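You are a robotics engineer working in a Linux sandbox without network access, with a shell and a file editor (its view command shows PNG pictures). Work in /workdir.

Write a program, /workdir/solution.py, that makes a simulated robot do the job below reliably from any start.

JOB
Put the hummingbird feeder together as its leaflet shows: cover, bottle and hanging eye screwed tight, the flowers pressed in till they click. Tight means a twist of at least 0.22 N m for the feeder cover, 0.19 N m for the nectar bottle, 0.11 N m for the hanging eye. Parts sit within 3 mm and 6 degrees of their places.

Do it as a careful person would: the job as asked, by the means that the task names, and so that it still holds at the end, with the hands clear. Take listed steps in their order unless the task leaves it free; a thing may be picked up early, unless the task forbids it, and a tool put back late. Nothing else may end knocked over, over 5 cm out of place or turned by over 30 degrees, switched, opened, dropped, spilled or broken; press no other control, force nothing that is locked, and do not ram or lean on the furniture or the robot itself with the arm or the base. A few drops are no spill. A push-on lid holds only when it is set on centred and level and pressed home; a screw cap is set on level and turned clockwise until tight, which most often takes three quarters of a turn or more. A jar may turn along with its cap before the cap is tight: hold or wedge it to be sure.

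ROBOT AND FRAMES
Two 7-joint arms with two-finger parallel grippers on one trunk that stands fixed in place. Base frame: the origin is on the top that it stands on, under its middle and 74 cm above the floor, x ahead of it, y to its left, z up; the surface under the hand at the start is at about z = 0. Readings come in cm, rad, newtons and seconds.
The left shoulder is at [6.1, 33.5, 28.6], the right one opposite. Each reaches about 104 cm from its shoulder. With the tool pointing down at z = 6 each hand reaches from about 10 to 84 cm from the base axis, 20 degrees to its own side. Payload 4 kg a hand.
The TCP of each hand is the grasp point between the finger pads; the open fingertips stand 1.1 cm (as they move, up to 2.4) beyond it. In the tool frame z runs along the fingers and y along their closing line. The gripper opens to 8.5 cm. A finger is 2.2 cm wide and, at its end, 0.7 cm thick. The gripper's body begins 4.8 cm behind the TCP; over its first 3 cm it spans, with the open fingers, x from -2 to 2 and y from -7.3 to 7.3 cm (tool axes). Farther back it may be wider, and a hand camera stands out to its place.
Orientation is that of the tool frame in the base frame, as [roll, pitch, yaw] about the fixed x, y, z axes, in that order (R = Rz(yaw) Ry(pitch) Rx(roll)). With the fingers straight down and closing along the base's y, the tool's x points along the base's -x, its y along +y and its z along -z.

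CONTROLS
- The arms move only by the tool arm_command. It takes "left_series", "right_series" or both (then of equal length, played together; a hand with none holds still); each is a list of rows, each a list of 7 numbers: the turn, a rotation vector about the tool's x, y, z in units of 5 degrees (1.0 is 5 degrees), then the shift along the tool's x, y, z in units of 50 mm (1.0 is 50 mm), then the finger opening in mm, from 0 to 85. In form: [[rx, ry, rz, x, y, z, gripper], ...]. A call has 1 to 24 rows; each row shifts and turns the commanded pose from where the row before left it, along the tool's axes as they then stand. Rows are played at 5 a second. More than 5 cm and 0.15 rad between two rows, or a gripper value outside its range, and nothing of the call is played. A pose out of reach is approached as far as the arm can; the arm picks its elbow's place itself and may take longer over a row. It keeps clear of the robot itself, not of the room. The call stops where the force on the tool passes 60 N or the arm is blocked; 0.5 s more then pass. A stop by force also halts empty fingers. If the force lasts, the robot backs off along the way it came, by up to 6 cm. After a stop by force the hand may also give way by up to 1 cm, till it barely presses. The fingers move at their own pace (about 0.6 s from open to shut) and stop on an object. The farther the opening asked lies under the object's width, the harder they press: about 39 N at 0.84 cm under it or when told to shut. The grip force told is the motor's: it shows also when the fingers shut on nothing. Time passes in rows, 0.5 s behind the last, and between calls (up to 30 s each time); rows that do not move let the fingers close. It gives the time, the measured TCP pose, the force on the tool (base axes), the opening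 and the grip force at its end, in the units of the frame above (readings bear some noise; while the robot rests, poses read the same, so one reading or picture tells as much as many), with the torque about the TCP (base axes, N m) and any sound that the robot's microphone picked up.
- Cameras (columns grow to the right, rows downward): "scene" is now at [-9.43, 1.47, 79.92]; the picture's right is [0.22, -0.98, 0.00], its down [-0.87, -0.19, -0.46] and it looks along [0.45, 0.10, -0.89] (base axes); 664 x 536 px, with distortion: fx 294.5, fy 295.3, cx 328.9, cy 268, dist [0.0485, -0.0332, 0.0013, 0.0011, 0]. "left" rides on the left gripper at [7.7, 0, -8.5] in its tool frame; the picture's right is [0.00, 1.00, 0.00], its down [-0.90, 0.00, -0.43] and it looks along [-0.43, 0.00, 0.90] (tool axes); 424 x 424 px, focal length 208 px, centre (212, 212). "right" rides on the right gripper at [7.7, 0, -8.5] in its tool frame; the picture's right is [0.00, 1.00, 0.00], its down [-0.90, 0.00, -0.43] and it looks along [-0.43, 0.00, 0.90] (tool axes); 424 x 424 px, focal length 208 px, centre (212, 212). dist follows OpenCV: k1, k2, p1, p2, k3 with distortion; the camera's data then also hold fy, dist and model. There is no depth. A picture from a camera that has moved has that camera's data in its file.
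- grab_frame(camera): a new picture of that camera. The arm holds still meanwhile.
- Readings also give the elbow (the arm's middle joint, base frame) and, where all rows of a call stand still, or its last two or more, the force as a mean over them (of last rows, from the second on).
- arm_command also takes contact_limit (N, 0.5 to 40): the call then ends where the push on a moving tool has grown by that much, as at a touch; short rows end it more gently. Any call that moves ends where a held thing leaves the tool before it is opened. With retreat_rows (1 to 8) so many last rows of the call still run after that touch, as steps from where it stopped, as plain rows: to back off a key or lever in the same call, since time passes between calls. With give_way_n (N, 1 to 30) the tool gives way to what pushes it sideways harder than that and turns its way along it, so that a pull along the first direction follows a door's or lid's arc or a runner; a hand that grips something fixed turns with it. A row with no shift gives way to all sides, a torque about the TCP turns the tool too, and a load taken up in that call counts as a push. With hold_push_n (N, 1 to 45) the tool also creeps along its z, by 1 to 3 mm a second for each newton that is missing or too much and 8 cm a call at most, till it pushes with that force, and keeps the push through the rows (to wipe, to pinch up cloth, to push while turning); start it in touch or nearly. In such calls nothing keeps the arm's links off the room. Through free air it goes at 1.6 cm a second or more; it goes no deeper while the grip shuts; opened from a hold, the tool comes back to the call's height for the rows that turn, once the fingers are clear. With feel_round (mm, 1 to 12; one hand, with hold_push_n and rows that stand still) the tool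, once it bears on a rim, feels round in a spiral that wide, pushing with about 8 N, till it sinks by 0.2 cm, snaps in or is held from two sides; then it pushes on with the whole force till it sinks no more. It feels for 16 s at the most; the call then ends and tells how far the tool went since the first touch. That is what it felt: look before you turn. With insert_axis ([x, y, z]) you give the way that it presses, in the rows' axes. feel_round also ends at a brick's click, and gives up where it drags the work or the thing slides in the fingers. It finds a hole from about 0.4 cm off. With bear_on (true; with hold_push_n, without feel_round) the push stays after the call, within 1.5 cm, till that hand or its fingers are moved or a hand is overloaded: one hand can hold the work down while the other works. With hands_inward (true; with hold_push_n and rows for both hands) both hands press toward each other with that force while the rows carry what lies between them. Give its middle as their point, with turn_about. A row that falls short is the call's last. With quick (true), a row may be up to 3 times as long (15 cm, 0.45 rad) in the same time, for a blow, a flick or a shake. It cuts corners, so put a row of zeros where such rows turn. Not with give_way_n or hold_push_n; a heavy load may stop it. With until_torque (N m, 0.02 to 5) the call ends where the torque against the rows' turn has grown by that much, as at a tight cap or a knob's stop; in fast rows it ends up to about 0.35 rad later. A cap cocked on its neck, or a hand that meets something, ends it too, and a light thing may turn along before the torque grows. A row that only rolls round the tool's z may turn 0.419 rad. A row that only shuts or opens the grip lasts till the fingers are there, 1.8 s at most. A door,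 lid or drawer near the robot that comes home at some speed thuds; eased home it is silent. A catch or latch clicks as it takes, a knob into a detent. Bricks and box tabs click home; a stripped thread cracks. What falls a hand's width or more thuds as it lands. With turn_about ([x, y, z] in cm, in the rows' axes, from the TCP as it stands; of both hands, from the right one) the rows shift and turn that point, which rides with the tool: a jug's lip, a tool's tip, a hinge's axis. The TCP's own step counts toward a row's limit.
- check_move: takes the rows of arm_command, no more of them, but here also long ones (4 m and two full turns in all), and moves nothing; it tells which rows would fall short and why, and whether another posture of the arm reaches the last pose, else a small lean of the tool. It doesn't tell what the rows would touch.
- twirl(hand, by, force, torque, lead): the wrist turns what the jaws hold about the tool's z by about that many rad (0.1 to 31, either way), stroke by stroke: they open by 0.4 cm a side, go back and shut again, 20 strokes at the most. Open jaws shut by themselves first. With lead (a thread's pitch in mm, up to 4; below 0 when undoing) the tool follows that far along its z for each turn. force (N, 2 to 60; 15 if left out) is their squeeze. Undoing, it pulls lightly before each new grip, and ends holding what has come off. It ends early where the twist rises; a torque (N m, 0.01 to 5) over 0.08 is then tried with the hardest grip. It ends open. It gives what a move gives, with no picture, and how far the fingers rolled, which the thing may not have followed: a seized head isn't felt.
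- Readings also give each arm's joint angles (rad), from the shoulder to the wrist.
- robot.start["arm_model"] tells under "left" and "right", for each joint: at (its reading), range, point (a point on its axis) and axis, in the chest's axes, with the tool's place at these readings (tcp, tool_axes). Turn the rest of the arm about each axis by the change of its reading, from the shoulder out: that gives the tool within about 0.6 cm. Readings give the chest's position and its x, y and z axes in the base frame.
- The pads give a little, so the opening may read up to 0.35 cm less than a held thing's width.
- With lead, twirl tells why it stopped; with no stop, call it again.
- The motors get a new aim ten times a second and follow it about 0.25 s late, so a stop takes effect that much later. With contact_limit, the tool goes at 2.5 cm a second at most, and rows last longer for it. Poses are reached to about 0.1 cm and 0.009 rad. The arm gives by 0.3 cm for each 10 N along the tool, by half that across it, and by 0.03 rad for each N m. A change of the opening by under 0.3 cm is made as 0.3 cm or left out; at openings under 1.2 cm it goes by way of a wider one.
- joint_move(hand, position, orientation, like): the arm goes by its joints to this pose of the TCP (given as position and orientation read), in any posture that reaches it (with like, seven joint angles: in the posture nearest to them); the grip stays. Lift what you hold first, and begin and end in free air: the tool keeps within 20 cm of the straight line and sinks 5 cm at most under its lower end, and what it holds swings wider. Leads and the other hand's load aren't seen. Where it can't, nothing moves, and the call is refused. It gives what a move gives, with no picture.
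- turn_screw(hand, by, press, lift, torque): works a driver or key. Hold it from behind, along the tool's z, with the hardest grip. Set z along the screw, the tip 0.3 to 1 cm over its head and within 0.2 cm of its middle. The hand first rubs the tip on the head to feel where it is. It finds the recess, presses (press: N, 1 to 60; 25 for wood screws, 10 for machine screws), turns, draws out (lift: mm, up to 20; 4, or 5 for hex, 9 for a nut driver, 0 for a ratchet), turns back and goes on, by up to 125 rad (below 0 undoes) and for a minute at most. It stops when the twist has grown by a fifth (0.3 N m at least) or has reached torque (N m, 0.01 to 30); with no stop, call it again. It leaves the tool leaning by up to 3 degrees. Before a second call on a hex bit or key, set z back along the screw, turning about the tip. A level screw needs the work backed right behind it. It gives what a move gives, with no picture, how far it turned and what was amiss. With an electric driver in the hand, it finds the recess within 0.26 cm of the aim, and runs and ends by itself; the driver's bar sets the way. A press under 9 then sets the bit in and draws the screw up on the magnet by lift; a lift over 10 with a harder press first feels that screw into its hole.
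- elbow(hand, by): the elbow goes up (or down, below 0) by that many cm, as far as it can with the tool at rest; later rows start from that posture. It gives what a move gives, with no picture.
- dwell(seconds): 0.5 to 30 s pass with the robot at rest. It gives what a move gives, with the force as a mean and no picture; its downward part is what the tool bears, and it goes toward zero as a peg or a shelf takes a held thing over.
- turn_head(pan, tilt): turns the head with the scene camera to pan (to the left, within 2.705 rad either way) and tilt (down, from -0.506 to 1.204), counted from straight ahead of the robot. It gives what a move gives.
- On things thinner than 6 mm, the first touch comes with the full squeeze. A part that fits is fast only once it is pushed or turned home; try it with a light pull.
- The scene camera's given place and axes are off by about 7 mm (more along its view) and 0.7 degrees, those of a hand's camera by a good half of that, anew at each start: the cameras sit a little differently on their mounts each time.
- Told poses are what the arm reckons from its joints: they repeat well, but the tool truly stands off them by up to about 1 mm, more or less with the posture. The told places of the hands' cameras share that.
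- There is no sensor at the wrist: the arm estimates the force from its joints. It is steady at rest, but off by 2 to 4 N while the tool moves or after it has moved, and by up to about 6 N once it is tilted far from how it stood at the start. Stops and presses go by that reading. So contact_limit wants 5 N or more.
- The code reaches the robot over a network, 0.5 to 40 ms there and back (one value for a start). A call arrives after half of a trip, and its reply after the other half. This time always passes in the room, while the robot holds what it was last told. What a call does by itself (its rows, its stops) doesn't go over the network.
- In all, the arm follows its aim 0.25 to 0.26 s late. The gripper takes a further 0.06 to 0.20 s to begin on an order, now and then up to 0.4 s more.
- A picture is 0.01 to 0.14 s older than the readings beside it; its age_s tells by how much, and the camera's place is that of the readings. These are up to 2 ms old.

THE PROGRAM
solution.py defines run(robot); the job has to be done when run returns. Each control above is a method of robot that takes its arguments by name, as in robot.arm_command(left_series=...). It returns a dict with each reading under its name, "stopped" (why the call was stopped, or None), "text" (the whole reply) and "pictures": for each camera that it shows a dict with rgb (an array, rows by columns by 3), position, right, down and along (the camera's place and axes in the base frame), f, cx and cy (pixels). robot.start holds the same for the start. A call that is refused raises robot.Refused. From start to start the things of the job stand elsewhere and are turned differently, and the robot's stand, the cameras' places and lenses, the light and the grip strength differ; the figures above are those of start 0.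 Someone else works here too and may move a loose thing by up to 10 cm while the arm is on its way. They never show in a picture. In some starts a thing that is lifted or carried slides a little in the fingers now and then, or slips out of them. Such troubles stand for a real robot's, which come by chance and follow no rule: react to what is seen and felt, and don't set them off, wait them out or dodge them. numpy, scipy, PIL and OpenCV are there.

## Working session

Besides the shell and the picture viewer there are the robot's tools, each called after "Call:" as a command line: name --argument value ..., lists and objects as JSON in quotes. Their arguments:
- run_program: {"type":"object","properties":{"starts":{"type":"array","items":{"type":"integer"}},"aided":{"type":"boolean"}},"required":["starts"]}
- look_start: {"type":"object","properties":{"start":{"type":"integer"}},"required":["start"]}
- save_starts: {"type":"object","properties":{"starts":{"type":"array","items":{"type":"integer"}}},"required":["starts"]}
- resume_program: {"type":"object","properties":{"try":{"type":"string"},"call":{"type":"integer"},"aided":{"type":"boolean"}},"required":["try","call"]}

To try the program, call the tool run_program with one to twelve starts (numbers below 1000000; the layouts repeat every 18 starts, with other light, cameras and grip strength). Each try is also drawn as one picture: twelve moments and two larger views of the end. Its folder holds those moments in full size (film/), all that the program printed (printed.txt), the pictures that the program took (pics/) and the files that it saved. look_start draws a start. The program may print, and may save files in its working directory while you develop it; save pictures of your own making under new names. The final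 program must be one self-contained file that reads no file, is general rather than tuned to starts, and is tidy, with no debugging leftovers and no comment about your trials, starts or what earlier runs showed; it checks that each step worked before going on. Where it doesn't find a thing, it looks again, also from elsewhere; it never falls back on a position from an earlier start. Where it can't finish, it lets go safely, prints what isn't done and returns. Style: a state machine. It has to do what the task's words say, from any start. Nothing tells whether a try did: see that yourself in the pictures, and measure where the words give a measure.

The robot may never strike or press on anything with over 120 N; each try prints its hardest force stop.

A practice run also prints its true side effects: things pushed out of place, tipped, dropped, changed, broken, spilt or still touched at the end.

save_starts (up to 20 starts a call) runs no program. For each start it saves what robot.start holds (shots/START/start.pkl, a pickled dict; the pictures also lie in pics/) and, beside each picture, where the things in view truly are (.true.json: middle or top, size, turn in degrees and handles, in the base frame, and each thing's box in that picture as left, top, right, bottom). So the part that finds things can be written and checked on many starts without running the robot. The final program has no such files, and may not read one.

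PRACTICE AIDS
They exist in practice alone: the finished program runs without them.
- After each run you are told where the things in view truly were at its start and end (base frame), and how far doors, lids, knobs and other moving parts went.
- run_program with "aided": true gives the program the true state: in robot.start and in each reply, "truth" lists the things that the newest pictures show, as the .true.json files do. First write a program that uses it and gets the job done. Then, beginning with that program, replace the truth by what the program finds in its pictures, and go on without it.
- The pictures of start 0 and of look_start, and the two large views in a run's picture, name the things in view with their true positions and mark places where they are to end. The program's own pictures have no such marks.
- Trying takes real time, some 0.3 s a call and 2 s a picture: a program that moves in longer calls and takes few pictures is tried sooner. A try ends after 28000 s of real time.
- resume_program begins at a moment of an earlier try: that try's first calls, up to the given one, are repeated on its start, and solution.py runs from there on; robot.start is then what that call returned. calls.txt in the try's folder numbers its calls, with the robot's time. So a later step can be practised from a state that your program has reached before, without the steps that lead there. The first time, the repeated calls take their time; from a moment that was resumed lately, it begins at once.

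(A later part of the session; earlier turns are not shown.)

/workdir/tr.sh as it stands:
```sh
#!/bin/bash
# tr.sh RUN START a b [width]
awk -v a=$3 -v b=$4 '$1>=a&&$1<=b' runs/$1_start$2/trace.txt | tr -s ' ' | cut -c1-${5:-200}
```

```bash
cd /workdir && cat src/a_head.py src/b_motion.py
```

```text
"""Puts a hummingbird feeder together: ring, cover, five flowers, bottle, ant moat, hanging eye.

Lengths are in cm, angles in rad, forces in N; places are in the robot's base frame.
"""
from collections import Counter
from contextlib import contextmanager
from copy import copy
from dataclasses import dataclass, replace
from enum import Enum
from itertools import cycle, pairwise, product

import cv2
import numpy as np
from scipy.linalg import block_diag
from scipy.spatial.transform import Rotation

UP = np.array([0.0, 0.0, 1.0])
TURN = 2 * np.pi
TABLE_TOP = 0.0
BOARD_TOP = 0.9
BOARD_HALF = np.array([17.0, 35.0])


class Setback(Exception):
    """A step did not work out; the state machine looks again and repeats it."""


class NoWay(Setback):
    """The arm finds no free way to a pose."""


class Refusal(Setback):
    """The robot has refused a call."""


# ---------------------------------------------------------------- geometry

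def vec(*values):
    return np.array(values, float)


def unit(v):
    return v / np.linalg.norm(v, axis=-1, keepdims=True)


def rot(rotvec):
    return Rotation.from_rotvec(rotvec).as_matrix()


def rotvec(matrix):
    return Rotation.from_matrix(matrix).as_rotvec()


def heading(angle):
    return np.stack([np.cos(angle), np.sin(angle), np.zeros_like(angle)], -1)


def bearing(v):
    return np.arctan2(v[..., 1], v[..., 0])


def wrap(angle, period=TURN):
    return (angle + period / 2) % period - period / 2


def flat_distance(a, b):
    return np.linalg.norm(a[..., :2] - b[..., :2], axis=-1)


def tool_axes(azimuth, tilt=0.0):
    """Tool pointing down with its camera toward `azimuth`, then tilted so that the camera rises."""
    return rot(UP * azimuth) @ np.diag([1.0, -1.0, -1.0]) @ rot([0.0, tilt, 0.0])


@dataclass
class Pose:
    p: np.ndarray
    R: np.ndarray

    def __matmul__(self, other):
        return Pose(self.p + self.R @ other.p, self.R @ other.R)

    def inverse(self):
        return Pose(-self.R.T @ self.p, self.R.T)

    def place(self, points):
        return np.asarray(points) @ self.R.T + self.p

    def moved(self, shift):
        return Pose(self.p + shift, self.R)

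    def turned(self, turn, about=None):
        about = self.p if about is None else about
        return Pose(about + rot(turn) @ (self.p - about), rot(turn) @ self.R)

    @property
    def axis(self):
        return self.R[:, 2]

    @property
    def lean(self):
        return np.arccos(np.clip(self.R[2, 2], -1, 1))


def line(start, goal, step=4.0, turn_step=0.13):
    """Poses that lead straight from `start` (left out) to `goal`."""
    turn = rotvec(goal.R @ start.R.T)
    count = int(np.ceil(max(np.linalg.norm(goal.p - start.p) / step, np.linalg.norm(turn) / turn_step, 1)))
    return [Pose(start.p + (goal.p - start.p) * s, rot(turn * s) @ start.R)
            for s in np.arange(1, count + 1) / count]


# ---------------------------------------------------------------- the robot's body and the room

NO_LOAD = np.empty((0, 4))
BASE_BERTH = 11.4
WIDE_BERTH, NARROW_BERTH = 1.5, 0.5
RISES = 0, 3, 7, 12, 18, 26


def finger_tip(gap):
    """How far the fingertips stand beyond the TCP at this opening."""
    return np.sqrt(5.715 ** 2 - (gap / 2 - 0.55) ** 2) - 3.255


def finger_spheres(gap):
    """Rows of x, y, z, radius in the tool frame that fill the two pads."""
    tip, y = finger_tip(gap), gap / 2
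    one = [(x, y + dy, tip, 0.0) for x in (-1.1, 0.0, 1.1) for dy in (0.0, 0.7)]
    one += [(x, y + 0.62, tip - back, 0.62) for x in (-0.5, 0.5) for back in (1.0, 2.0, 3.2)]
    return np.vstack([one, np.array(one) * [1, -1, 1, 1]])


def hand_spheres(gap):
    """The same for the knuckles, the gripper's body, the cameras and the wrist."""
    side = [(0, gap / 2 + 1.9, finger_tip(gap) - 4.8, 1.3), (0, gap / 4 + 3.3, -6.5, 1.5),
            (0, 2, -6.8, 2), (0, 1.5, -9, 2.5), (-5.2, 1.5, -9.3, 0.9), (-5.2, 1.5, -11, 0.9),
            (8.9, 0.6, -9.3, 0.9), (7, 0.6, -9.2, 0.9), (8.9, 0.6, -11, 0.9), (6.5, 3.3, -15.3, 1.7)]
    middle = [(0, 0, -12, 3.8), (5, 0, -13, 2.5), (0, 0, -17, 4.2), (0, 0, -22, 4.4), (0, 0, -27, 4.8)]
    return np.vstack([side, np.array(side) * [1, -1, 1, 1], middle])


class Chain:
    """Kinematics of one arm; every method takes a batch of postures or poses."""

    def __init__(self, model, origin, axes):
        chest = np.array(axes, float).T
        self.home = np.array(model['at'])
        self.low, self.high = np.array(model['range']).T
        self.points = np.array(model['point']) @ chest.T + origin
        self.axes = unit(np.array(model['axis']) @ chest.T)
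        self.skew = np.array([np.cross(np.eye(3), axis) for axis in self.axes])
        self.tool = Pose(chest @ model['tcp'] + origin, chest @ np.array(model['tool_axes']).T)

    def forward(self, q):
        """TCP places, tool axes, and a point on and the direction of every joint's axis."""
        q = np.atleast_2d(q)
        R, shift = np.tile(np.eye(3), (len(q), 1, 1)), np.zeros((len(q), 3))
        points, axes = np.empty((2, len(q), 7, 3))
        for j, skew in enumerate(self.skew):
            points[:, j], axes[:, j] = R @ self.points[j] + shift, R @ self.axes[j]
            angle = (q[:, j] - self.home[j])[:, None, None]
            R = R @ (np.eye(3) + np.sin(angle) * skew + (1 - np.cos(angle)) * (skew @ skew))
            shift = points[:, j] - R @ self.points[j]
        return R @ self.tool.p + shift, R @ self.tool.R, points, axes

    def step(self, q, p, R, drift=0.0, damping=1e-5):
        """Least change of the joints toward the poses (as the arm itself does it), and the miss before it."""
        tcp, tool, points, axes = self.forward(q)
        miss = np.hstack([(p - tcp) / 100, rotvec(R @ tool.transpose(0, 2, 1))])
        Jt = np.concatenate([np.cross(axes, tcp[:, None] - points) / 100, axes], 2)
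        J = Jt.transpose(0, 2, 1)
        drift = np.broadcast_to(drift, q.shape)[..., None]
        change = (Jt @ np.linalg.solve(J @ Jt + damping * np.eye(6), miss[..., None] - J @ drift) + drift)[..., 0]
        return change / np.maximum(1, np.abs(change).max(1, keepdims=True) / 0.4), np.linalg.norm(miss, axis=1)

    def solve(self, p, R):
        """Postures with the elbow high and the joints off their ends; NaN where a pose is out of reach."""
        q = np.tile(vec(0, 0.6, 0, 1.7, 0, 0.9, 0), (len(p), 1))
        q[:, 0] = bearing(p - 31 * R[:, :, 2] - self.points[0]) * np.sign(self.axes[0, 2])
        for k in range(50):
            drift = np.maximum(self.low + 0.5 - q, 0) - np.maximum(q - self.high + 0.5, 0)
            drift[:, 2] -= 0.3 * q[:, 2]
            change, miss = self.step(q, p, R, drift * (k < 42), 1e-3)
            q = wrap(q + change)
            q[:, 1::2] = np.clip(q[:, 1::2], self.low[1::2], self.high[1::2])
        return np.where(miss[:, None] < 2e-3, q, np.nan)

    def follow(self, q, path):
        """The postures that the arm takes when it runs through `path` from the posture q."""
        q, postures = np.atleast_2d(q), np.full((len(path), 7), np.nan)
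        for k, pose in enumerate(path):
            for _ in range(3):
                change, miss = self.step(q, pose.p[None], pose.R[None])
                q = q + change
            if not miss[0] < 2e-3 or (q < self.low - 0.02).any() or (q > self.high + 0.02).any():
                break
            postures[k] = q[0]
        return postures

    def slack(self, q):
        """Least way that a joint has left to its end, or to a stretched elbow or wrist."""
        ends = np.minimum(q - self.low, self.high - q).min(-1)
        return np.nan_to_num(np.minimum(ends, np.abs(q[..., [3, 5]]).min(-1) - 0.25), nan=-1.0)

    def link_spheres(self, q):
        """Spheres along the upper arm and the forearm, in the base frame."""
        _, _, points, _ = self.forward(q)
        shoulder, elbow, wrist = points[:, 1:2], points[:, 3:4], points[:, 5:6]
        share = np.linspace(0.25, 1, 5)[None, :, None]
        centres = np.hstack([shoulder + (elbow - shoulder) * share, elbow + (wrist - elbow) * share])
        return np.concatenate([centres, np.full(centres.shape[:2] + (1,), 5.3)], 2)


def spheres_at(spheres, p, R):
    """Tool-frame spheres carried to a batch of poses."""
    centres = spheres[:, :3] @ R.transpose(0, 2, 1) + p[:, None]
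    return np.concatenate([centres, np.broadcast_to(spheres[:, 3:], centres.shape[:2] + (1,))], 2)


def block(centre, top, half=(0.0, 0.0), radius=0.0):
    """An obstacle that stands on the table: a box with rounded corners, or a cylinder."""
    return (centre[0], centre[1], half[0], half[1], radius, top)


def clearance(spheres, blocks):
    """Least gap between each set of spheres and the blocks or the table."""
    blocks = np.array(blocks)
    centre, radius = spheres[..., None, :3], spheres[..., None, 3]
    beside = np.linalg.norm(np.maximum(np.abs(centre[..., :2] - blocks[:, :2]) - blocks[:, 2:4], 0), axis=-1)
    beside, above = beside - blocks[:, 4], centre[..., 2] - blocks[:, 5]
    inside = np.minimum(np.maximum(2 * beside, above), 0)
    gap = np.hypot(np.maximum(beside, 0), np.maximum(above, 0)) + inside - radius
    return np.minimum(gap.min(-1), spheres[..., 2] - spheres[..., 3] - TABLE_TOP).min(-1)


def is_direct(places):
    """Whether a way keeps as near to the straight line and as high as a move by the joints has to."""
    straight = np.linspace(places[0], places[-1], len(places))
    astray = np.linalg.norm(places[:, None] - straight, axis=-1).min(1)
    return astray.max() < 17 and places[:, 2].min() > straight[:, 2].min() - 4


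class Link:
    """The connection to the robot; keeps the newest readings and counts the clicks that are heard."""

    def __init__(self, robot):
        self.robot, self.last, self.clicks = robot, robot.start, 0

    def call(self, control, **arguments):
        try:
            reply = getattr(self.robot, control)(**arguments)
        except self.robot.Refused as refusal:
            raise Refusal(f'{control} was refused: {refusal}')
        if 'left_position' in reply:
            self.last = reply
        self.clicks += any(row.startswith('heard') and 'snap' in row for row in reply['text'].splitlines())
        return reply


class Arm:
    """One arm with its gripper and camera. All moves start from the measured pose."""

    def __init__(self, link, side, obstacles):
        start, outward = link.last, 1 if side == 'left' else -1
        self.link, self.side, self.obstacles = link, side, obstacles
        self.chain = Chain(start['arm_model'][side], start['chest position'], start['chest axes'])
        self.parking = Pose(vec(23, 58 * outward, 32), tool_axes(np.pi + 0.3 * outward))
        self.parked_posture = self.chain.solve(self.parking.p[None], self.parking.R[None])[0]
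        self.camera = Camera()
        self.other = None
        self.opening = 8.5
        self.load = NO_LOAD

    def reading(self, name):
        return np.array(self.link.last[f'{self.side}_{name}'], float)

    @property
    def pose(self):
        return Pose(self.reading('position'), Rotation.from_euler('xyz', self.reading('orientation')).as_matrix())

    @property
    def joints(self):
        return self.reading('joint angles')

    @property
    def gap(self):
        return float(self.reading('finger_gap'))

    @property
    def is_parked(self):
        return np.linalg.norm(self.pose.p - self.parking.p) < 3

    def look(self):
        picture = self.link.call('grab_frame', camera=self.side)['pictures'][self.side]
        return View(picture, self.camera, self.pose, self.gap)

    # ---- moves

    def rows(self, path):
        steps = [before.inverse() @ pose for before, pose in zip([self.pose, *path], path)]
        return np.round([[*np.degrees(rotvec(step.R)) / 5, *step.p / 5, self.opening * 10] for step in steps], 5).tolist()

    def can_play(self, path):
        """Asks the robot whether it would get through the poses."""
        reply = self.link.call('check_move', **{self.side + '_series': self.rows(path)})
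        return f'{self.side} hand would fall short' not in reply

    def play(self, path, **options):
        """Runs through the poses; returns the reply to the last call."""
        rows = self.rows(path)
        for first in range(0, len(rows), 24):
            reply = self.link.call('arm_command', **{self.side + '_series': rows[first:first + 24]}, **options)
            if reply['stopped']:
                break
        if len(self.load) and self.gap < 0.2:
            raise Setback('the part slipped out of the fingers')
        return reply

    def run(self, path):
        """A move through free air, which has to arrive."""
        reply = self.play(path)
        if not reply['stopped'] and 0.6 < np.linalg.norm(self.pose.p - path[-1].p) < 3:
            reply = self.play(line(self.pose, path[-1]))
        if reply['stopped'] or np.linalg.norm(self.pose.p - path[-1].p) > 1.2:
            raise Setback(f'the {self.side} arm did not arrive: {reply["stopped"]}')

    def go(self, goal, step=2.5):
        self.run(line(self.pose, goal, step))

    def shift(self, by, step=2.5):
        self.go(self.pose.moved(by), step)

    def settle(self, goal, tolerance=0.04):
        """Goes to a near goal and works off what friction in the joints leaves of the way."""
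        for gain in (1, 1, 0.7, 0.5, 0.5, 0.5):
            here = self.pose
            miss = np.r_[goal.p - here.p, rotvec(goal.R @ here.R.T)]
            if np.linalg.norm(miss * [1, 1, 0.5, 4, 4, 4]) < tolerance:
                break
            self.go(nudged(here, gain * miss), 1.5)
        if np.linalg.norm(goal.p - self.pose.p) > 0.4:
            raise Setback(f'the {self.side} arm is held up')

    def touch(self, goal, force=6.0, step=0.25):
        """Moves slowly toward the goal until the tool meets something; tells whether it did."""
        return bool(self.play(line(self.pose, goal, step), contact_limit=force)['stopped'])

    def hold_still(self, rows, **options):
        return self.play([self.pose] * rows, **options)

    def ease_off(self):
        """Takes back what the arm has given under a downward push."""
        force = max(self.reading('ft_force')[2] - 1, 0)
        self.play([self.pose.moved(UP * force * (0.015 + 0.013 * self.pose.axis[2] ** 2))])

    def push(self, force, **options):
        """Pushes straight down with this force, then lets up."""
        self.hold_still(10, hold_push_n=force, insert_axis=np.round(-self.pose.R[2], 4).tolist(), **options)
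        self.ease_off()

    def set_opening(self, opening):
        self.opening = opening
        self.hold_still(1)

    def roll_path(self, angle):
        here, count = self.pose, int(np.ceil(abs(angle) / 0.3))
        return [here.turned(here.axis * angle * k / count) for k in range(1, count + 1)]

    def roll_room(self, angle, blocks):
        """How much of a roll round the tool's axis the joints and the things about allow."""
        path = self.roll_path(angle)
        postures = self.chain.follow(self.joints, path)
        free = self.chain.slack(postures) > min(0.15, self.chain.slack(self.joints))
        free &= self.free_space(postures, blocks) > min(0, self.free_space(self.joints, blocks)[0] - 0.15)
        return angle * np.cumprod(free).mean()

    # ---- planning

    def free_space(self, q, blocks, gap=None, load=None, other_q=None):
        """Per posture, the least clearance; the bulky parts of the arm are given a wider berth."""
        gap = max(self.gap, self.opening) if gap is None else gap
        load = self.load if load is None else load
        other_q = self.other.joints if other_q is None else other_q
        q = np.nan_to_num(np.atleast_2d(q))
        p, R, _, _ = self.chain.forward(q)
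        fingers = spheres_at(np.vstack([finger_spheres(gap), load]), p, R)
        hand, links = spheres_at(hand_spheres(gap), p, R), self.chain.link_spheres(q)
        other_p, other_R, _, _ = self.other.chain.forward(other_q)
        other = np.hstack([spheres_at(hand_spheres(8.5), other_p, other_R), self.other.chain.link_spheres(other_q)])[0]
        body = np.hstack([hand, links])
        apart = np.linalg.norm(body[:, :, None, :3] - other[:, :3], axis=-1) - body[:, :, None, 3] - other[:, 3]
        trunk = [block(self.other.chain.points[0], 34, radius=5.5), block((0, 0), 80, radius=4)]
        own_base = block(self.chain.points[0], 34, radius=5.4)
        berth = np.min([flat_distance(p - 6 * R[:, :, 2], arm.chain.points[0]) for arm in (self, self.other)], 0)
        return np.min([clearance(fingers, blocks + trunk + [own_base]),
                       clearance(hand, blocks + trunk + [own_base]) - 0.4,
                       clearance(links, blocks + trunk) - 2, apart.min((1, 2)) - 2, berth - BASE_BERTH], 0)

    def rate(self, poses, blocks, gap, load=NO_LOAD, margin=0.1):
        """For each pose a cost that is infinite where it can't be taken with this margin, the other arm parked."""
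        p, R = np.array([pose.p for pose in poses]), np.array([pose.R for pose in poses])
        cost = np.full(len(poses), np.inf)
        free = clearance(spheres_at(np.vstack([finger_spheres(gap), hand_spheres(gap)]), p, R), blocks) > margin
        if free.any():
            q = self.chain.solve(p[free], R[free])
            slack, room = self.chain.slack(q), self.free_space(q, blocks, gap, load, self.other.parked_posture)
            effort = 2 * np.maximum(0.45 - slack, 0) + 0.3 * np.abs(q[:, 2]) + 2 * np.maximum(0.5 - room, 0)
            cost[free] = np.where((slack > 0.1 + margin / 3) & (room > margin), effort, np.inf)
        return cost

    def passable(self, postures, berth):
        """Whether a way keeps off the joints' ends and gives things this berth, except as near as its ends lie."""
        if self.chain.slack(postures).min() < min(0.04, self.chain.slack(postures[0]) - 0.01):
            return False
        room, (p, R, _, _) = self.free_space(postures, self.obstacles()), self.chain.forward(postures)
        ends = [room[k] + 0.2 * np.linalg.norm(p - p[k], axis=1) for k in (0, -1)]
        return bool((room >= np.minimum(berth, np.minimum(*ends) - 0.2)).all())

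    def swing(self, start, goal, twist):
        """Poses on an arc round the shoulder, along which the tool twists by about `twist` round the vertical."""
        quaternion = Rotation.from_matrix(goal.R @ start.R.T).as_quat()
        twist += wrap(2 * np.arctan2(quaternion[2], quaternion[3]) - twist)
        rest = rotvec(rot(-UP * twist) @ goal.R @ start.R.T)
        base = self.chain.points[0] * [1, 1, 0]
        a, b = start.p - base, goal.p - base
        sweep, radii = wrap(bearing(b) - bearing(a)), (np.hypot(*a[:2]), np.hypot(*b[:2]))
        length = np.linalg.norm([sweep * max(radii), radii[1] - radii[0], b[2] - a[2]])
        count = int(np.ceil(max(length / 3.5, np.hypot(twist, np.linalg.norm(rest) * 1.2) / 0.135, 1)))
        return [Pose(base + heading(bearing(a) + sweep * s) * np.interp(s, (0, 1), radii) + UP * (a + (b - a) * s),
                     rot(UP * twist * s) @ rot(rest * s) @ start.R) for s in np.arange(1, count + 1) / count]

    def exits(self, pose, q, level, berth):
        """Free ways from the pose up to a level: straight, or first back along the tool, or away from the shoulder
        or toward it. Gives the poses and the postures of each, beginning with the given ones."""
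        outward = heading(bearing(pose.p - self.chain.points[0]))
        aside = [16 * outward + 4 * UP] if flat_distance(pose.p, self.chain.points[0]) < 60 else [3 * UP - 8 * outward]
        for first in [0 * UP, 9 * outward + 2 * UP, -6 * pose.axis] + aside:
            path = [pose] + (line(pose, pose.moved(first), 3.0) if first.any() else [])
            if level > path[-1].p[2]:
                path += line(path[-1], path[-1].moved(UP * (level - path[-1].p[2])), 3.0)
            postures = np.vstack([q, self.chain.follow(q, path[1:])])
            if self.passable(postures, berth):
                yield path, postures

    def travel(self, goal, then=(), rises=(-np.inf, *RISES), berth=WIDE_BERTH):
        """Goes to the goal over a low free way, and arrives in a posture from which it can go on through `then`."""
        posture = self.chain.solve(goal.p[None], goal.R[None])[0]
        if np.isnan(posture).any():
            raise NoWay(f'the {self.side} arm does not reach there')
        start, onward, by_joints = self.pose, [pose for pair in zip([goal, *then], then) for pose in line(*pair)], []
        for level in max(start.p[2], goal.p[2]) + np.array(rises):
            for (up, rising), (down, sinking) in product(self.exits(start, self.joints, level, berth),
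                                                         self.exits(goal, posture, level, berth)):
                between = np.linspace(rising[-1], sinking[-1], 30)
                _, tools, _, _ = self.chain.forward(between)
                twist = rotvec(tools[1:] @ tools[:-1].transpose(0, 2, 1))[:, 2].sum()
                path = self.swing(up[-1], down[-1], twist) + down[-2::-1]
                postures = np.vstack([rising, self.chain.follow(rising[-1], path)])
                if self.passable(postures, berth) and self.can_go_on(postures[-1], posture, onward):
                    return self.run(up[1:] + path)
                by_joints.append((up, down, between, np.vstack([rising, between, sinking[::-1]])))
        for up, down, between, postures in by_joints:
            if self.passable(postures, berth):
                self.run(up)
                if self.move_joints(between):
                    return self.run(down[::-1])
                return self.travel(goal, then, rises[3:], berth)
        if berth > NARROW_BERTH:
            return self.travel(goal, then, rises, NARROW_BERTH)
        raise NoWay(f'no free way for the {self.side} arm')

    def move_joints(self, postures):
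        """Goes through the postures by the joints, in legs that are about straight; tells whether the robot did."""
        places, tools, _, _ = self.chain.forward(postures)
        if len(postures) > 4 and not is_direct(places):
            half = len(postures) // 2
            return self.move_joints(postures[:half + 1]) and self.move_joints(postures[half:])
        try:
            self.link.call('joint_move', hand=self.side, position=places[-1].tolist(), like=postures[-1].tolist(),
                           orientation=Rotation.from_matrix(tools[-1]).as_euler('xyz').tolist())
        except Refusal:
            return False
        if np.linalg.norm(self.pose.p - places[-1]) > 1.2:
            raise Setback(f'the {self.side} arm did not arrive')
        return True

    def can_go_on(self, q, best, onward):
        """Whether the posture q serves about as well as the best one for the poses that follow."""
        postures = np.vstack([q, self.chain.follow(q, onward)])
        return (np.abs(q - best).max() < 0.9 and self.chain.slack(q) > min(0.25, self.chain.slack(best) - 0.05)
                and self.chain.slack(postures).min() > 0.06
                and clearance(self.chain.link_spheres(postures), self.obstacles()).min() > 1)

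    def park(self):
        if not self.is_parked:
            self.travel(self.parking)
```

```bash
cd /workdir && cat dev.py && cat u29.py && grep -n "step:" runs/031_start46/log.txt | tail -30
```

```text
# ======== dev hooks
import pickle, time, traceback, builtins, functools
np.set_printoptions(precision=2,suppress=True,linewidth=200)
G=dict(n=0,calls=0,truth=None,job=None)
def log(*a):
    j=G['job']; s=' '.join([f"[{G['calls']} {j.hands.arms[0].link.last['t']:.0f}s]" if j else '']+[('%.2f'%x if isinstance(x,float) else str(x)) for x in a])
    open('log.txt','a').write(s+'\n')
    if any(w in s for w in ('setback','not done','put together','Traceback')): builtins.print(s[:400])
print=log
def hook(cls,name):
    def deco(f):
        raw=cls.__dict__[name] if cls else None
        orig=getattr(cls,name) if cls else globals()[name]
        w=lambda *a,**k:f(orig,*a,**k)
        if cls: setattr(cls,name,staticmethod(w) if isinstance(raw,staticmethod) else w)
        else: globals()[name]=w
    return deco
def true(kind,near):
    ts=[t for t in G['truth'] or [] if kind.name.split()[-1] in t['name'].split()[-1] or (kind.name=='feeder' and 'basin' in t['name'])]
    return min(ts,key=lambda t:np.linalg.norm(vec(*t['centre'])-near)) if ts else None
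def err(kind,pose):
    if kind is None: return ''
    mid=pose.place(UP*(1.7 if kind.name=='feeder' else kind.length/2)); t=true(kind,mid)
    return f"{kind.name.split()[-1]} {mid} lean {np.degrees(pose.lean):.0f}"+(f" ERR {mid-t['centre']} t{t['tilt']}" if t else '')
@hook(Link,'call')
def _(o,self,control,**k):
    r=o(self,control,**k); G['calls']+=1
    if r.get('truth'): G['truth']=r['truth']
    G['reply']=r
    if 'left_position' in r:
        h=k.get('hand') or ('left' if 'left_series' in k else 'right'); rows=np.array(k.get(h+'_series',[[0]*7]))
        open('trace.txt','a').write(f"{G['calls']} {r['t']:.1f} {control[:5]} {h[0]} n{len(rows)} sum {rows[:,:6].sum(0)*5} g{rows[-1,6]:.0f} {({a:b for a,b in k.items() if 'series' not in a and control=='arm_command'})} p{vec(*r[h+'_position'])} o{vec(*r[h+'_orientation'])} F{vec(*r[h+'_ft_force'])} T{vec(*r[h+'_wrist_torque'])} gap {r[h+'_finger_gap']} {r['stopped'] or ''}\n")
    for x in r['text'].split('\n'):
        if 'heard' in x or 'reach' in x or 'limit of' in x: log('   !',x[:160])
    if r['stopped'] and 'contact_limit' not in k and 'until_torque' not in k: log('   ! stopped',r['stopped'][:200])
    return r
@hook(Arm,'look')
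def _(o,self):
    v=o(self); p=G['reply']['pictures'][self.side]; v.n=G['calls']
    ok,png=cv2.imencode('.png',p['rgb'])
    pickle.dump(dict({k:x for k,x in p.items() if k!='rgb'},png=png,truth=G['truth'],tool=(v.tool.p,v.tool.R),gap=self.gap,side=self.side,mount=(self.camera.mount.p,self.camera.mount.R),cast=self.camera.cast),open('v%04d.pkl'%G['calls'],'wb'))
    return v
@hook(Arm,'travel')
def _(o,self,goal,then=(),*a):
    t0=time.process_time()
    try: return o(self,goal,then,*a)
    except NoWay as e:
        log('   noway',self.side,self.pose.p,'->',goal.p,e,'cpu',time.process_time()-t0)
        pickle.dump(dict(side=self.side,last={k:x for k,x in self.link.last.items() if k!='pictures'},goal=(goal.p,goal.R),then=[(x.p,x.R) for x in then],blocks=self.obstacles(),load=self.load,opening=self.opening),open('noway%04d.pkl'%G['calls'],'wb')); raise
@hook(Scene,'relocate')
def _(o,self,part,views):
    m=o(self,part,views); log('  seen',err(part.kind,part.pose),'moved',m,'score',float(part.score)); return m
@hook(None,'measure')
def _(o,*a,**k):
    p=o(*a,**k); G['score']=float(p.score); return p
@hook(Scene,'take_stock')
def _(o,self,views):
    r=o(self,views); T=[t for v in views for t in pickle.load(open('v%04d.pkl'%v.n,'rb'))['truth'] or []]; G['truth']=T
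    for p in self.loose: log('  stock',err(p.kind,p.pose),float(p.score))
    return r
@hook(Hands,'approach')
def _(o,self,plans,then=()):
    p,v=o(self,plans,then); log('  plan',p.arm.side,p.part.kind.name,'tilt',float(p.grasp.tilt),'h',p.grasp.height,'cost',float(p.cost),'tool z',p.tool.axis,'to',*{(s.carrier.kind.name if s.carrier.kind else 'spot') for s in p.seats}); return p,v
@hook(Hands,'close_on')
def _(o,self,plan,tool):
    o(self,plan,tool); log('  gap',plan.arm.gap)
@hook(Hands,'look_at_held')
def _(o,self,*a):
    b=self.hold.pose; v=o(self,*a); h=self.hold; t=true(h.part.kind,(v.tool@h.pose).place(UP*h.part.kind.length/2)); log('  held',err(h.part.kind,v.tool@h.pose),'ch',h.pose.p-b.p,'%.1fd'%np.degrees(np.linalg.norm(h.pose.axis-b.axis)),'TRUE' if t else '',v.tool.inverse().place(t['centre']) if t else ''); return v
@hook(Hands,'lower_into')
def _(o,self,seat,tool):
    G['touch']=[]; arm=self.hold.arm
    try: o(self,seat,tool)
    finally: log('  lowered',[round(float(z-tool.p[2]),2) for z in G['touch']],'at',arm.pose.p-tool.p,'tool z',tool.axis)
@hook(Hands,'press_in')
def _(o,self,seat,tool):
    G['touch']=[]; arm=self.hold.arm
    try: return o(self,seat,tool)
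    finally: log('  pressed',[round(float(z-tool.p[2]),2) for z in G['touch']],'at',arm.pose.p-tool.p,'tool z',tool.axis)
@hook(Arm,'touch')
def _(o,self,*a,**k):
    r=o(self,*a,**k); G.setdefault('touch',[]).append(self.pose.p[2]); return r
@hook(Arm,'play')
def _(o,self,path,**k):
    b=self.pose; r=o(self,path,**k)
    if 'hold_push_n' in k: log('   push',k['hold_push_n'],'feel' if 'feel_round' in k else '','rows',len(path),'d',self.pose.p-b.p,'F',self.reading('ft_force'),'Tz',float(self.reading('wrist_torque')[2]),(r['stopped'] or '')[:30])
    return r
@hook(Hands,'screw')
def _(o,self,kind):
    o(self,kind); log('  turned',float(self.scene.mounted[kind]))
@hook(Scene,'find_mounted')
def _(o,self,kind,views):
    p=o(self,kind,views); log('  on feeder',err(kind,G['fit'][0]),'share',G['fit'][1]); return p
@hook(None,'fit')
def _(o,*a,**k):
    G['fit']=r=o(*a,**k); return r
@hook(Scene,'read_feeder')
def _(o,self,views):
    o(self,views); log('  read',[k.name for k in self.mounted],self.flowers)
@hook(Arm,'can_play')
def _(o,self,path):
    r=o(self,path)
    if not r: log('   cannot play',self.side,path[-1].p,path[-1].axis)
    return r
KINDS={k.name:k for k in (RING,COVER,FLOWER,BOTTLE,MOAT,EYE)}
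@hook(Job,'next_step')
def _(o,self):
    s=self.scene; P=lambda p:(p.p,p.R)
    pickle.dump(dict(calls=G['calls'],board=P(s.table.board),table={k:v for k,v in s.table.__dict__.items() if k in('surroundings','blocks','area')},leaflet=P(s.table.leaflet),feeder=P(s.feeder.pose),mounted={k.name:h for k,h in s.mounted.items()},flowers=s.flowers,tight=[k.name for k in s.tight],
        loose=[(p.kind.name,P(p.pose),p.score) for p in s.loose],arms=[(P(a.camera.mount),a.camera.cast,a.opening) for a in self.hands.arms]),open('state%04d.pkl'%G['calls'],'wb'))
    return o(self)
def restore(job,d):
    s=job.scene; t=s.table=Table.__new__(Table); t.__dict__.update(d['table']); t.board=Pose(*d['board']); t.leaflet=Pose(*d['leaflet'])
    t.holder=Part(HOLDER,t.board.moved(vec(11.5,-30,0))); t.sleeves=[Part(SLEEVE,t.board.moved(vec(-7.05,12.5+5*k,0))) for k in range(5)]
    s.mounted={KINDS[k]:h for k,h in d['mounted'].items()}; s.flowers=d['flowers']; s.tight={KINDS[k] for k in d['tight']}; s.feeder=Part(BASIN,Pose(*d['feeder'])); s.feeder.kind=s.feeder_kind()
    s.loose=[Part(KINDS[n],Pose(*p),sc) for n,p,sc in d['loose']]
    for a,(m,c,op) in zip(job.hands.arms,d['arms']): a.camera.mount=Pose(*m); a.camera.cast=c; a.camera.calibrated=True; a.opening=op
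    G['calls']=d['calls']
def run(robot):
    if 'left_position' not in robot.start or 'arm_model' not in robot.start: robot.start=dict(RESUME['start'],**dict(robot.dwell(seconds=.5)))
    job=G['job']=Job(robot)
    if RESUME:
        restore(job,RESUME); first=job.handlers[State.SURVEY]
        def once(): job.handlers[State.SURVEY]=first; return job.next_step()
        job.handlers[State.SURVEY]=once
    job.MOST_SETBACKS=MOST
    try: job.run()
    except Exception: log(traceback.format_exc()[-900:])
    log('cpu',time.process_time())
import glob,re,numpy as np,sys
np.set_printoptions(precision=2,suppress=True,linewidth=200)
V=lambda k,l:np.array(re.search(' '+k+r'\[(.*?)\]',l).group(1).split(),float)
for d in sorted(sum((glob.glob('runs/%s_*'%p) for p in sys.argv[1:]),[])):
    try: L=open(d+'/trace.txt').read().split('\n')
    except: continue
    S=[];B=[];bias=[]
    for a,b in zip(L,L[1:]):
        if not b: continue
        p=V('p',b)
        if not 17<p[2]<19.5: continue
        s=np.array(re.search(r'sum \[(.*?)\]',b).group(1).split(),float)
        if 'until_torque' in b: S.append((np.hypot(*(p-V('p',a))[:2]),np.hypot(*V('F',b)[:2]))); side=b.split()[3]; P=p
        elif s[2]<-100 and abs(s[3:]).sum()<.05: B.append(np.hypot(*(p-V('p',a))[:2])); bias.append(V('F',b)[2])
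    if S: S=np.array(S); print(d[5:],side,P[:2].round(),'stroke',S[:,0],'F',S[:,1].round(),'back',np.array(B),'bias',np.round(bias))
1:[0 0s] step: look the table over
22:[57 140s] step: put the perch ring over the basin
37:[85 173s] step: set the cover on
50:[113 199s] step: screw the cover tight
63:[147 274s] step: press the flowers in
78:[179 310s] step: press the flowers in
94:[211 346s] step: press the flowers in
109:[242 376s] step: press the flowers in
128:[271 405s] step: press the flowers in
143:[306 454s] step: set the bottle in
159:[345 523s] step: screw the bottle tight
171:[390 626s] step: recover
172:[392 628s] step: look the table over
178:[418 692s] step: screw the bottle tight
185:[426 720s] step: recover
186:[428 723s] step: look the table over
196:[492 884s] step: set the bottle in
198:[492 884s] step: recover
199:[494 889s] step: look the table over
205:[524 961s] step: screw the bottle tight
213:[548 993s] step: recover
214:[550 995s] step: look the table over
220:[574 1049s] step: screw the bottle tight
```

```bash
cd /workdir && python3 u29.py 027 028 029 030 031; ./tr.sh 031 46 345 392 230
```

```text
027_start15 r [27. 19.] stroke [0.04 0.02 0.08 0.17] F [1. 5. 5. 3.] back [0.04 0.04 0.11] bias [2. 3. 2.]
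027_start17 r [27. 19.] stroke [0.01 0.06 0.08 0.09] F [2. 1. 2. 1.] back [0.06 0.04 0.06] bias [-1.  0.  0.]
027_start4 r [31.  9.] stroke [0.05 0.04 0.12 0.08] F [1. 2. 3. 3.] back [0.04 0.03 0.04] bias [-0. -0. -0.]
027_start8 r [31. 24.] stroke [0.12 0.08 0.04 0.05 0.04] F [2. 2. 2. 3. 2.] back [0.24 0.03 0.05] bias [2. 0. 0.]
028_start1 r [31. 23.] stroke [0.07 0.04 0.04 0.13 0.06] F [3. 2. 2. 2. 1.] back [0.08 0.07 0.04] bias [-1. -1. -1.]
028_start10 r [31. 24.] stroke [0.06 0.04 0.06 0.09] F [1. 2. 3. 0.] back [0.05 0.07] bias [-0.  0.]
028_start11 l [27.  9.] stroke [0.16 0.16 0.08 0.08 0.09 0.05] F [5. 2. 2. 1. 1. 3.] back [0.04 0.04 0.02] bias [2. 2. 3.]
028_start2 r [32. 24.] stroke [0.12 0.02 0.1  0.23 0.18] F [5. 3. 3. 1. 0.] back [0.18 0.05 0.07] bias [0. 1. 0.]
028_start3 l [27.  8.] stroke [0.13 0.14 0.16 0.03] F [3. 2. 1. 1.] back [0.06 0.11 0.05] bias [1. 2. 2.]
028_start7 r [26.  9.] stroke [0.08 0.08 0.4  0.58] F [2. 3. 2. 3.] back [0.08 0.08 0.07] bias [-1. -2. -0.]
029_start23 r [26.  9.] stroke [0.02 0.04 0.04 0.03] F [0. 2. 1. 2.] back [0.04 0.06] bias [1. 0.]
029_start24 r [27.  9.] stroke [0.08 0.08 0.09 0.07] F [4. 2. 2. 3.] back [0.04 0.09 0.09] bias [ 1. -2. -1.]
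029_start27 r [26.  9.] stroke [0.05 0.06 0.03 0.08 0.04] F [2. 2. 3. 2. 3.] back [0.06 0.07 0.01] bias [-0. -0. -0.]
029_start28 r [32. 24.] stroke [0.15 0.07 0.04 0.08 0.16] F [5. 6. 2. 2. 2.] back [0.2  0.02 0.09] bias [-4. -4. -2.]
029_start29 r [26.  9.] stroke [0.17 0.1  0.11 0.3  0.25] F [1. 2. 3. 0. 3.] back [0.13 0.04 0.11] bias [-0.  2.  1.]
029_start30 r [26.  9.] stroke [0.26 0.09 0.14 0.17 0.08] F [2. 2. 2. 2. 1.] back [0.25 0.05 0.19] bias [1. 1. 2.]
030_start18 r [31. 24.] stroke [0.13 0.08 0.09 0.08 0.06] F [2. 2. 3. 2. 1.] back [0.09 0.07 0.08] bias [ 2. -2. -2.]
030_start31 r [26.  9.] stroke [0.1  0.01 0.03 0.07 0.06] F [2. 1. 2. 2. 3.] back [0.05 0.04 0.04] bias [-1. -2. -1.]
030_start32 l [27.  9.] stroke [0.06 0.08 0.08 0.03 0.07] F [3. 4. 3. 1. 2.] back [0.01 0.02 0.02] bias [-1. -1. -0.]
031_start44 r [31. 24.] stroke [0.11 0.09 0.04 0.19 0.13] F [4. 3. 2. 2. 3.] back [0.15 0.02 0.07] bias [-0. -0. -1.]
031_start46 r [31. 25.] stroke [0.31 0.42 0.52 0.54] F [ 2.  4. 10.  4.] back [0.08 0.43 0.86 0.29] bias [1. 2. 4. 6.]
031_start52 r [26.  8.] stroke [0.05 0.05 0.06 0.09 0.07] F [2. 1. 4. 1. 2.] back [0.09 0.05 0.08] bias [2. 2. 2.]
031_start53 r [27. 19.] stroke [0.2  0.01 0.04 0.12 0.11] F [2. 3. 4. 2. 1.] back [0.2  0.1  0.02] bias [ 0. -1. -1.]
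031_start59 r [26.  9.] stroke [0.03 0.06 0.02 0.09 0.11] F [2. 2. 3. 2. 1.] back [0.13 0.04 0.07] bias [0. 0. 1.]
031_start65 r [26.  9.] stroke [0.08 0.07 0.18 0.12] F [2. 4. 1. 1.] back [0.05 0.13 0.09] bias [-0.  0. -0.]
345 523.1 arm_c r n3 sum [ 0. 0. 0. 0. 0. -4.5] g68 {} p[35.09 20.27 16.64] o[-3.13 -1.08 2.35] F[-2.3 -2.4 0.9] T[ 0.03 -0.36 -0.28] gap 6.84 
346 526.3 arm_c r n10 sum [ 0.55 -62.03 -1.27 5.9 -0.02 -5.93] g76 {} p[33.97 21.5 25.32] o[-3.14 -0.01 2.38] F[-2.4 -0.3 1.7] T[-0.01 -0.33 -0.2 ] gap 7.63 
349 527.7 arm_c r n3 sum [ 0. 0. 0. 3.46 -0.07 4.27] g76 {} p[31.41 23.81 21.02] o[-3.14 0. 2.38] F[-4.2 1.1 3.2] T[-0.32 -0.51 -0.08] gap 7.63 
351 528.7 arm_c r n1 sum [-0.81 -0.16 0.11 0.2 -0.18 -0.07] g76 {} p[31.1 23.79 21.11] o[3.13 0. 2.38] F[-2.7 0.4 2.1] T[-0.2 -0.35 -0.08] gap 7.63 
352 530.9 arm_c r n8 sum [ 0.05 -0.16 -0.01 -0.02 0.04 2.82] g76 {'contact_limit': 8} p[31.22 23.84 18.27] o[3.13 0. 2.38] F[-2.6 2.1 2.9] T[-0.29 -0.37 0.08] gap 7.63 
353 531.6 arm_c r n1 sum [-0.06 -0.04 -0.01 0.03 -0.05 -0.02] g76 {} p[31.23 23.83 18.32] o[3.13 0. 2.38] F[-2.6 1.5 2.8] T[-0.22 -0.39 0.04] gap 7.63 
354 532.3 arm_c r n1 sum [-0.06 -0.04 -0.01 0.04 -0.05 0.03] g76 {} p[31.13 23.8 18.33] o[3.13 0. 2.38] F[-2.8 1.8 3.2] T[-0.18 -0.33 0. ] gap 7.63 
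355 533.0 arm_c r n1 sum [-0.04 -0.03 -0.01 -0.01 0.03 0.03] g76 {} p[31.15 23.8 18.33] o[3.13 0. 2.38] F[-2.8 1.8 3.2] T[-0.18 -0.34 0. ] gap 7.63 
356 534.6 arm_c r n1 sum [0. 0. 0. 0. 0. 0.] g0 {} p[31.14 23.94 18.32] o[3.13 0.01 2.38] F[-2.7 2.5 3.3] T[-0.06 -0.39 -0.07] gap 5.72 
357 535.3 arm_c r n1 sum [ 0.72 0.29 0.05 -0.19 0.11 0.04] g0 {} p[31.18 23.91 18.34] o[3.13 0. 2.38] F[-4.8 3.3 3.3] T[-0.04 -0.69 -0.14] gap 5.72 
358 536.0 arm_c r n1 sum [ 0.61 0.11 0.17 -0.14 0.1 0.06] g0 {} p[31.34 23.91 18.37] o[3.14 0. 2.38] F[-5.5 1.4 4.9] T[ 0.06 -0.57 -0.05] gap 5.72 
359 539.2 arm_c r n7 sum [ 0. 0. 85.68 0. 0. 0. ] g0 {'hold_push_n': np.float64(8.0), 'until_torque': 0.45} p[31.63 23.81 18.23] o[3.13 0. 0.88] F[-1.7 0.9 8.5] T[-0.1 -0.52 0.03] gap 5.68 
360 539.9 arm_c r n1 sum [ 0. 0. 0. -0. 0. -0.21] g0 {} p[31.63 23.81 18.23] o[3.13 0. 0.88] F[-1.5 1.5 6.4] T[-0.03 -0.54 0.02] gap 5.68 
361 540.8 arm_c r n1 sum [0. 0. 0. 0. 0. 0.] g76 {} p[31.54 23.82 18.02] o[3.14 0.01 0.88] F[-2.2 2.8 2.3] T[-0.45 -0.04 0.17] gap 7.59 
362 543.9 arm_c r n10 sum [ 0. 0. -171.45 0. 0. 0. ] g76 {} p[31.51 23.75 18.06] o[-3.14 -0.01 -2.41] F[-1. 0.7 1.4] T[-0.13 0.02 -0.19] gap 7.59 
363 544.6 arm_c r n1 sum [-0.09 -0.57 0. -0.13 -0.04 -0.17] g76 {} p[31.63 23.79 18.23] o[ 3.14 0. -2.41] F[-1.2 -0.1 2.5] T[-0.04 -0.19 -0.22] gap 7.59 
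364 546.0 arm_c r n1 sum [0. 0. 0. 0. 0. 0.] g0 {} p[31.65 23.82 18.25] o[ 3.14 0. -2.41] F[ 0. -2.6 4.2] T[-0.16 -0.02 -0.14] gap 5.72 
365 560.4 arm_c r n20 sum [ 0. 0. 308.56 0. 0. 0. ] g0 {'hold_push_n': np.float64(8.0), 'until_torque': 0.45} p[31.61 24.24 18.3 ] o[-3.14 0.02 -1.51] F[-2. 4. 8.5] T[ 0.22 -0.35 0.16] gap 5.72 
366 561.1 arm_c r n1 sum [ 0. 0. 0. -0. -0. -0.21] g0 {} p[31.62 24.22 18.31] o[-3.14 0.02 -1.51] F[-1.8 4.3 5.7] T[ 0.32 -0.29 0.06] gap 5.72 
367 562.5 arm_c r n1 sum [0. 0. 0. 0. 0. 0.] g76 {} p[31.6 24.23 18.28] o[-3.14 0.01 -1.51] F[-2.1 -0.5 0.9] T[ 0.02 -0.17 -0.03] gap 7.63 
368 568.4 arm_c r n19 sum [ 0. 0. -325.75 0. 0. 0. ] g76 {} p[31.67 23.81 17.96] o[ 3.14 0. -2.11] F[-1.7 0.8 2. ] T[-0.1 -0.07 0.08] gap 7.63 
369 569.1 arm_c r n1 sum [ 0.09 0.11 0. -0.33 0.25 -0.35] g76 {} p[31.57 24.25 18.23] o[ 3.14 0. -2.12] F[-3.4 -0.4 2. ] T[ 0.08 -0.47 -0.11] gap 7.63 
370 569.8 arm_c r n1 sum [ 0.09 0.11 -0.23 -0. -0.06 -0.08] g76 {} p[31.65 24.22 18.35] o[-3.14 -0. -2.11] F[-1.9 -0.9 1.2] T[ 0.08 -0.3 -0.21] gap 7.63 
371 571.4 arm_c r n1 sum [0. 0. 0. 0. 0. 0.] g0 {} p[31.56 24.28 18.4 ] o[-3.14 -0. -2.1 ] F[-3.7 0.7 1.4] T[-0.08 -0.31 -0.05] gap 5.68 
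372 583.1 arm_c r n20 sum [ 0. 0. 308.56 0. 0. 0. ] g0 {'hold_push_n': np.float64(8.91352110243459), 'until_torque': 0.45} p[31.08 24.08 18.41] o[ 3.12 -0.01 -1.2 ] F[-9.5 -1.3 8. ] T[-0.89 0.42 -0.01] gap 5.68 
373 583.9 arm_c r n1 sum [ 0. 0. 0. 0. 0.01 -0.2 ] g0 {} p[31.1 24.11 18.41] o[ 3.12 -0.01 -1.2 ] F[-9.6 -2.6 5.8] T[-0.46 0.28 0.03] gap 5.68 
374 585.8 arm_c r n1 sum [0. 0. 0. 0. 0. 0.] g76 {} p[31.07 24.09 18.41] o[ 3.12 -0.01 -1.2 ] F[-2.5 0.1 2.1] T[ 0. -0.21 0.03] gap 7.59 
375 591.8 arm_c r n19 sum [ 0. 0. -325.75 0. 0. 0. ] g76 {} p[31.93 24.14 18.29] o[-3.14 -0.01 -1.81] F[ 0.4 -1.3 3.7] T[-0.02 -0.46 0.05] gap 7.68 
376 592.5 arm_c r n1 sum [-1.1 0.64 -0.3 0.25 0.82 -0.12] g76 {} p[31.13 24.07 18.52] o[ 3.13 -0.01 -1.8 ] F[ 2.4 -1.5 2.7] T[-0.04 -0.14 -0.07] gap 7.68 
377 593.2 arm_c r n1 sum [ 0.49 -0.69 -0. -0.03 0.04 0.11] g76 {} p[31.03 24.12 18.45] o[-3.14 -0. -1.8 ] F[ 1.5 -0.3 2.6] T[-0.34 -0.3 -0.02] gap 7.68 
378 593.9 arm_c r n1 sum [ 0.02 -0.11 0.11 -0.01 -0.07 0.04] g76 {} p[31.11 24.15 18.39] o[-3.14 -0. -1.8 ] F[ 0.8 -0.7 3.6] T[-0.4 -0.51 0.06] gap 7.68 
379 595.3 arm_c r n1 sum [0. 0. 0. 0. 0. 0.] g0 {} p[31.22 24.2 18.74] o[ 3.14 0. -1.8 ] F[3.3 0.4 7. ] T[-0.36 -0.43 -0.19] gap 6.05 
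380 611.9 arm_c r n21 sum [ 0. 0. 325.71 0. 0. 0. ] g0 {'hold_push_n': np.float64(14.342023020837734), 'until_torque': 0.45} p[30.84 24.58 18.35] o[ 3.14 0.01 -1.2 ] F[-0.3 4. 14.2] T[-0.32 -0.02 -0.03] gap 5.63 
381 612.6 arm_c r n1 sum [ 0. 0. 0. -0. 0. -0.37] g0 {} p[30.81 24.47 18.32] o[-3.14 0.02 -1.2 ] F[-0.5 5.3 9.9] T[ 0.01 -0.22 -0.04] gap 5.63 
382 614.2 arm_c r n1 sum [0. 0. 0. 0. 0. 0.] g76 {} p[30.81 24.49 18.32] o[ 3.14 0.01 -1.2 ] F[0.4 0.4 2.5] T[-0.08 -0.06 -0.16] gap 7.59 
383 620.1 arm_c r n19 sum [ 0. 0. -325.75 0. 0. 0. ] g76 {} p[30.66 24.24 17.91] o[ 3.14 0. -1.79] F[-3.8 2.7 5.6] T[-0.16 -0.47 0.13] gap 7.77 
384 620.8 arm_c r n1 sum [ 0.21 0.11 0. -0.26 -0.09 -0.41] g76 {} p[30.94 24.42 18.12] o[ 3.13 0. -1.8 ] F[-3.4 2.4 3. ] T[-0.15 -0.27 0.01] gap 7.68 
385 621.5 arm_c r n1 sum [ 0.38 0. -0.52 -0.02 0.14 -0.2 ] g76 {} p[30.82 24.47 18.48] o[-3.14 -0. -1.79] F[-2.7 2.3 3.6] T[-0.07 -0.26 0.13] gap 7.63 
386 622.2 arm_c r n1 sum [-0.18 -0.08 0. 0. 0.01 0.11] g76 {} p[30.82 24.49 18.47] o[-3.13 -0. -1.79] F[-2.7 2.6 5. ] T[ 0.01 -0.45 0.12] gap 7.63 
387 622.9 arm_c r n1 sum [-0.25 -0.06 0.06 0.01 0. 0.07] g76 {} p[30.87 24.52 18.48] o[-3.14 0. -1.8 ] F[-1.6 3.5 6.4] T[-0.26 -0.26 0.11] gap 7.68 
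388 623.6 arm_c r n1 sum [-0.05 0.06 -0.11 0.03 0.02 0.08] g76 {} p[30.76 24.5 18.4 ] o[-3.14 0. -1.8 ] F[-1.8 4.3 6. ] T[-0.37 -0.2 0.09] gap 7.68 
389 624.3 arm_c r n1 sum [-0.05 0.06 -0.06 0.01 -0.03 0.04] g76 {} p[30.81 24.48 18.35] o[-3.14 0. -1.79] F[-2.3 3.9 4.8] T[-0.37 -0.23 0.06] gap 7.72 
390 625.8 arm_c r n1 sum [0. 0. 0. 0. 0. 0.] g0 {} p[30.76 24.4 18.08] o[ 3.13 -0. -1.79] F[-1.5 2.2 2.4] T[-0.21 -0.05 -0.04] gap 0.0 
391 626.9 arm_c r n1 sum [0. 0. 0. 0. 0. 0.] g12 {} p[30.81 24.45 18.18] o[ 3.13 -0. -1.79] F[-2.3 1.9 3.6] T[-0.13 -0.17 0.05] gap 1.17 
392 628.2 arm_c r n4 sum [ 0. 0. 0. 0. 0. -4.5] g12 {} p[30.84 24.36 22.6 ] o[ 3.13 -0. -1.79] F[-2.9 1.4 2.5] T[-0.34 -0.24 -0.2 ] gap 1.21 
```

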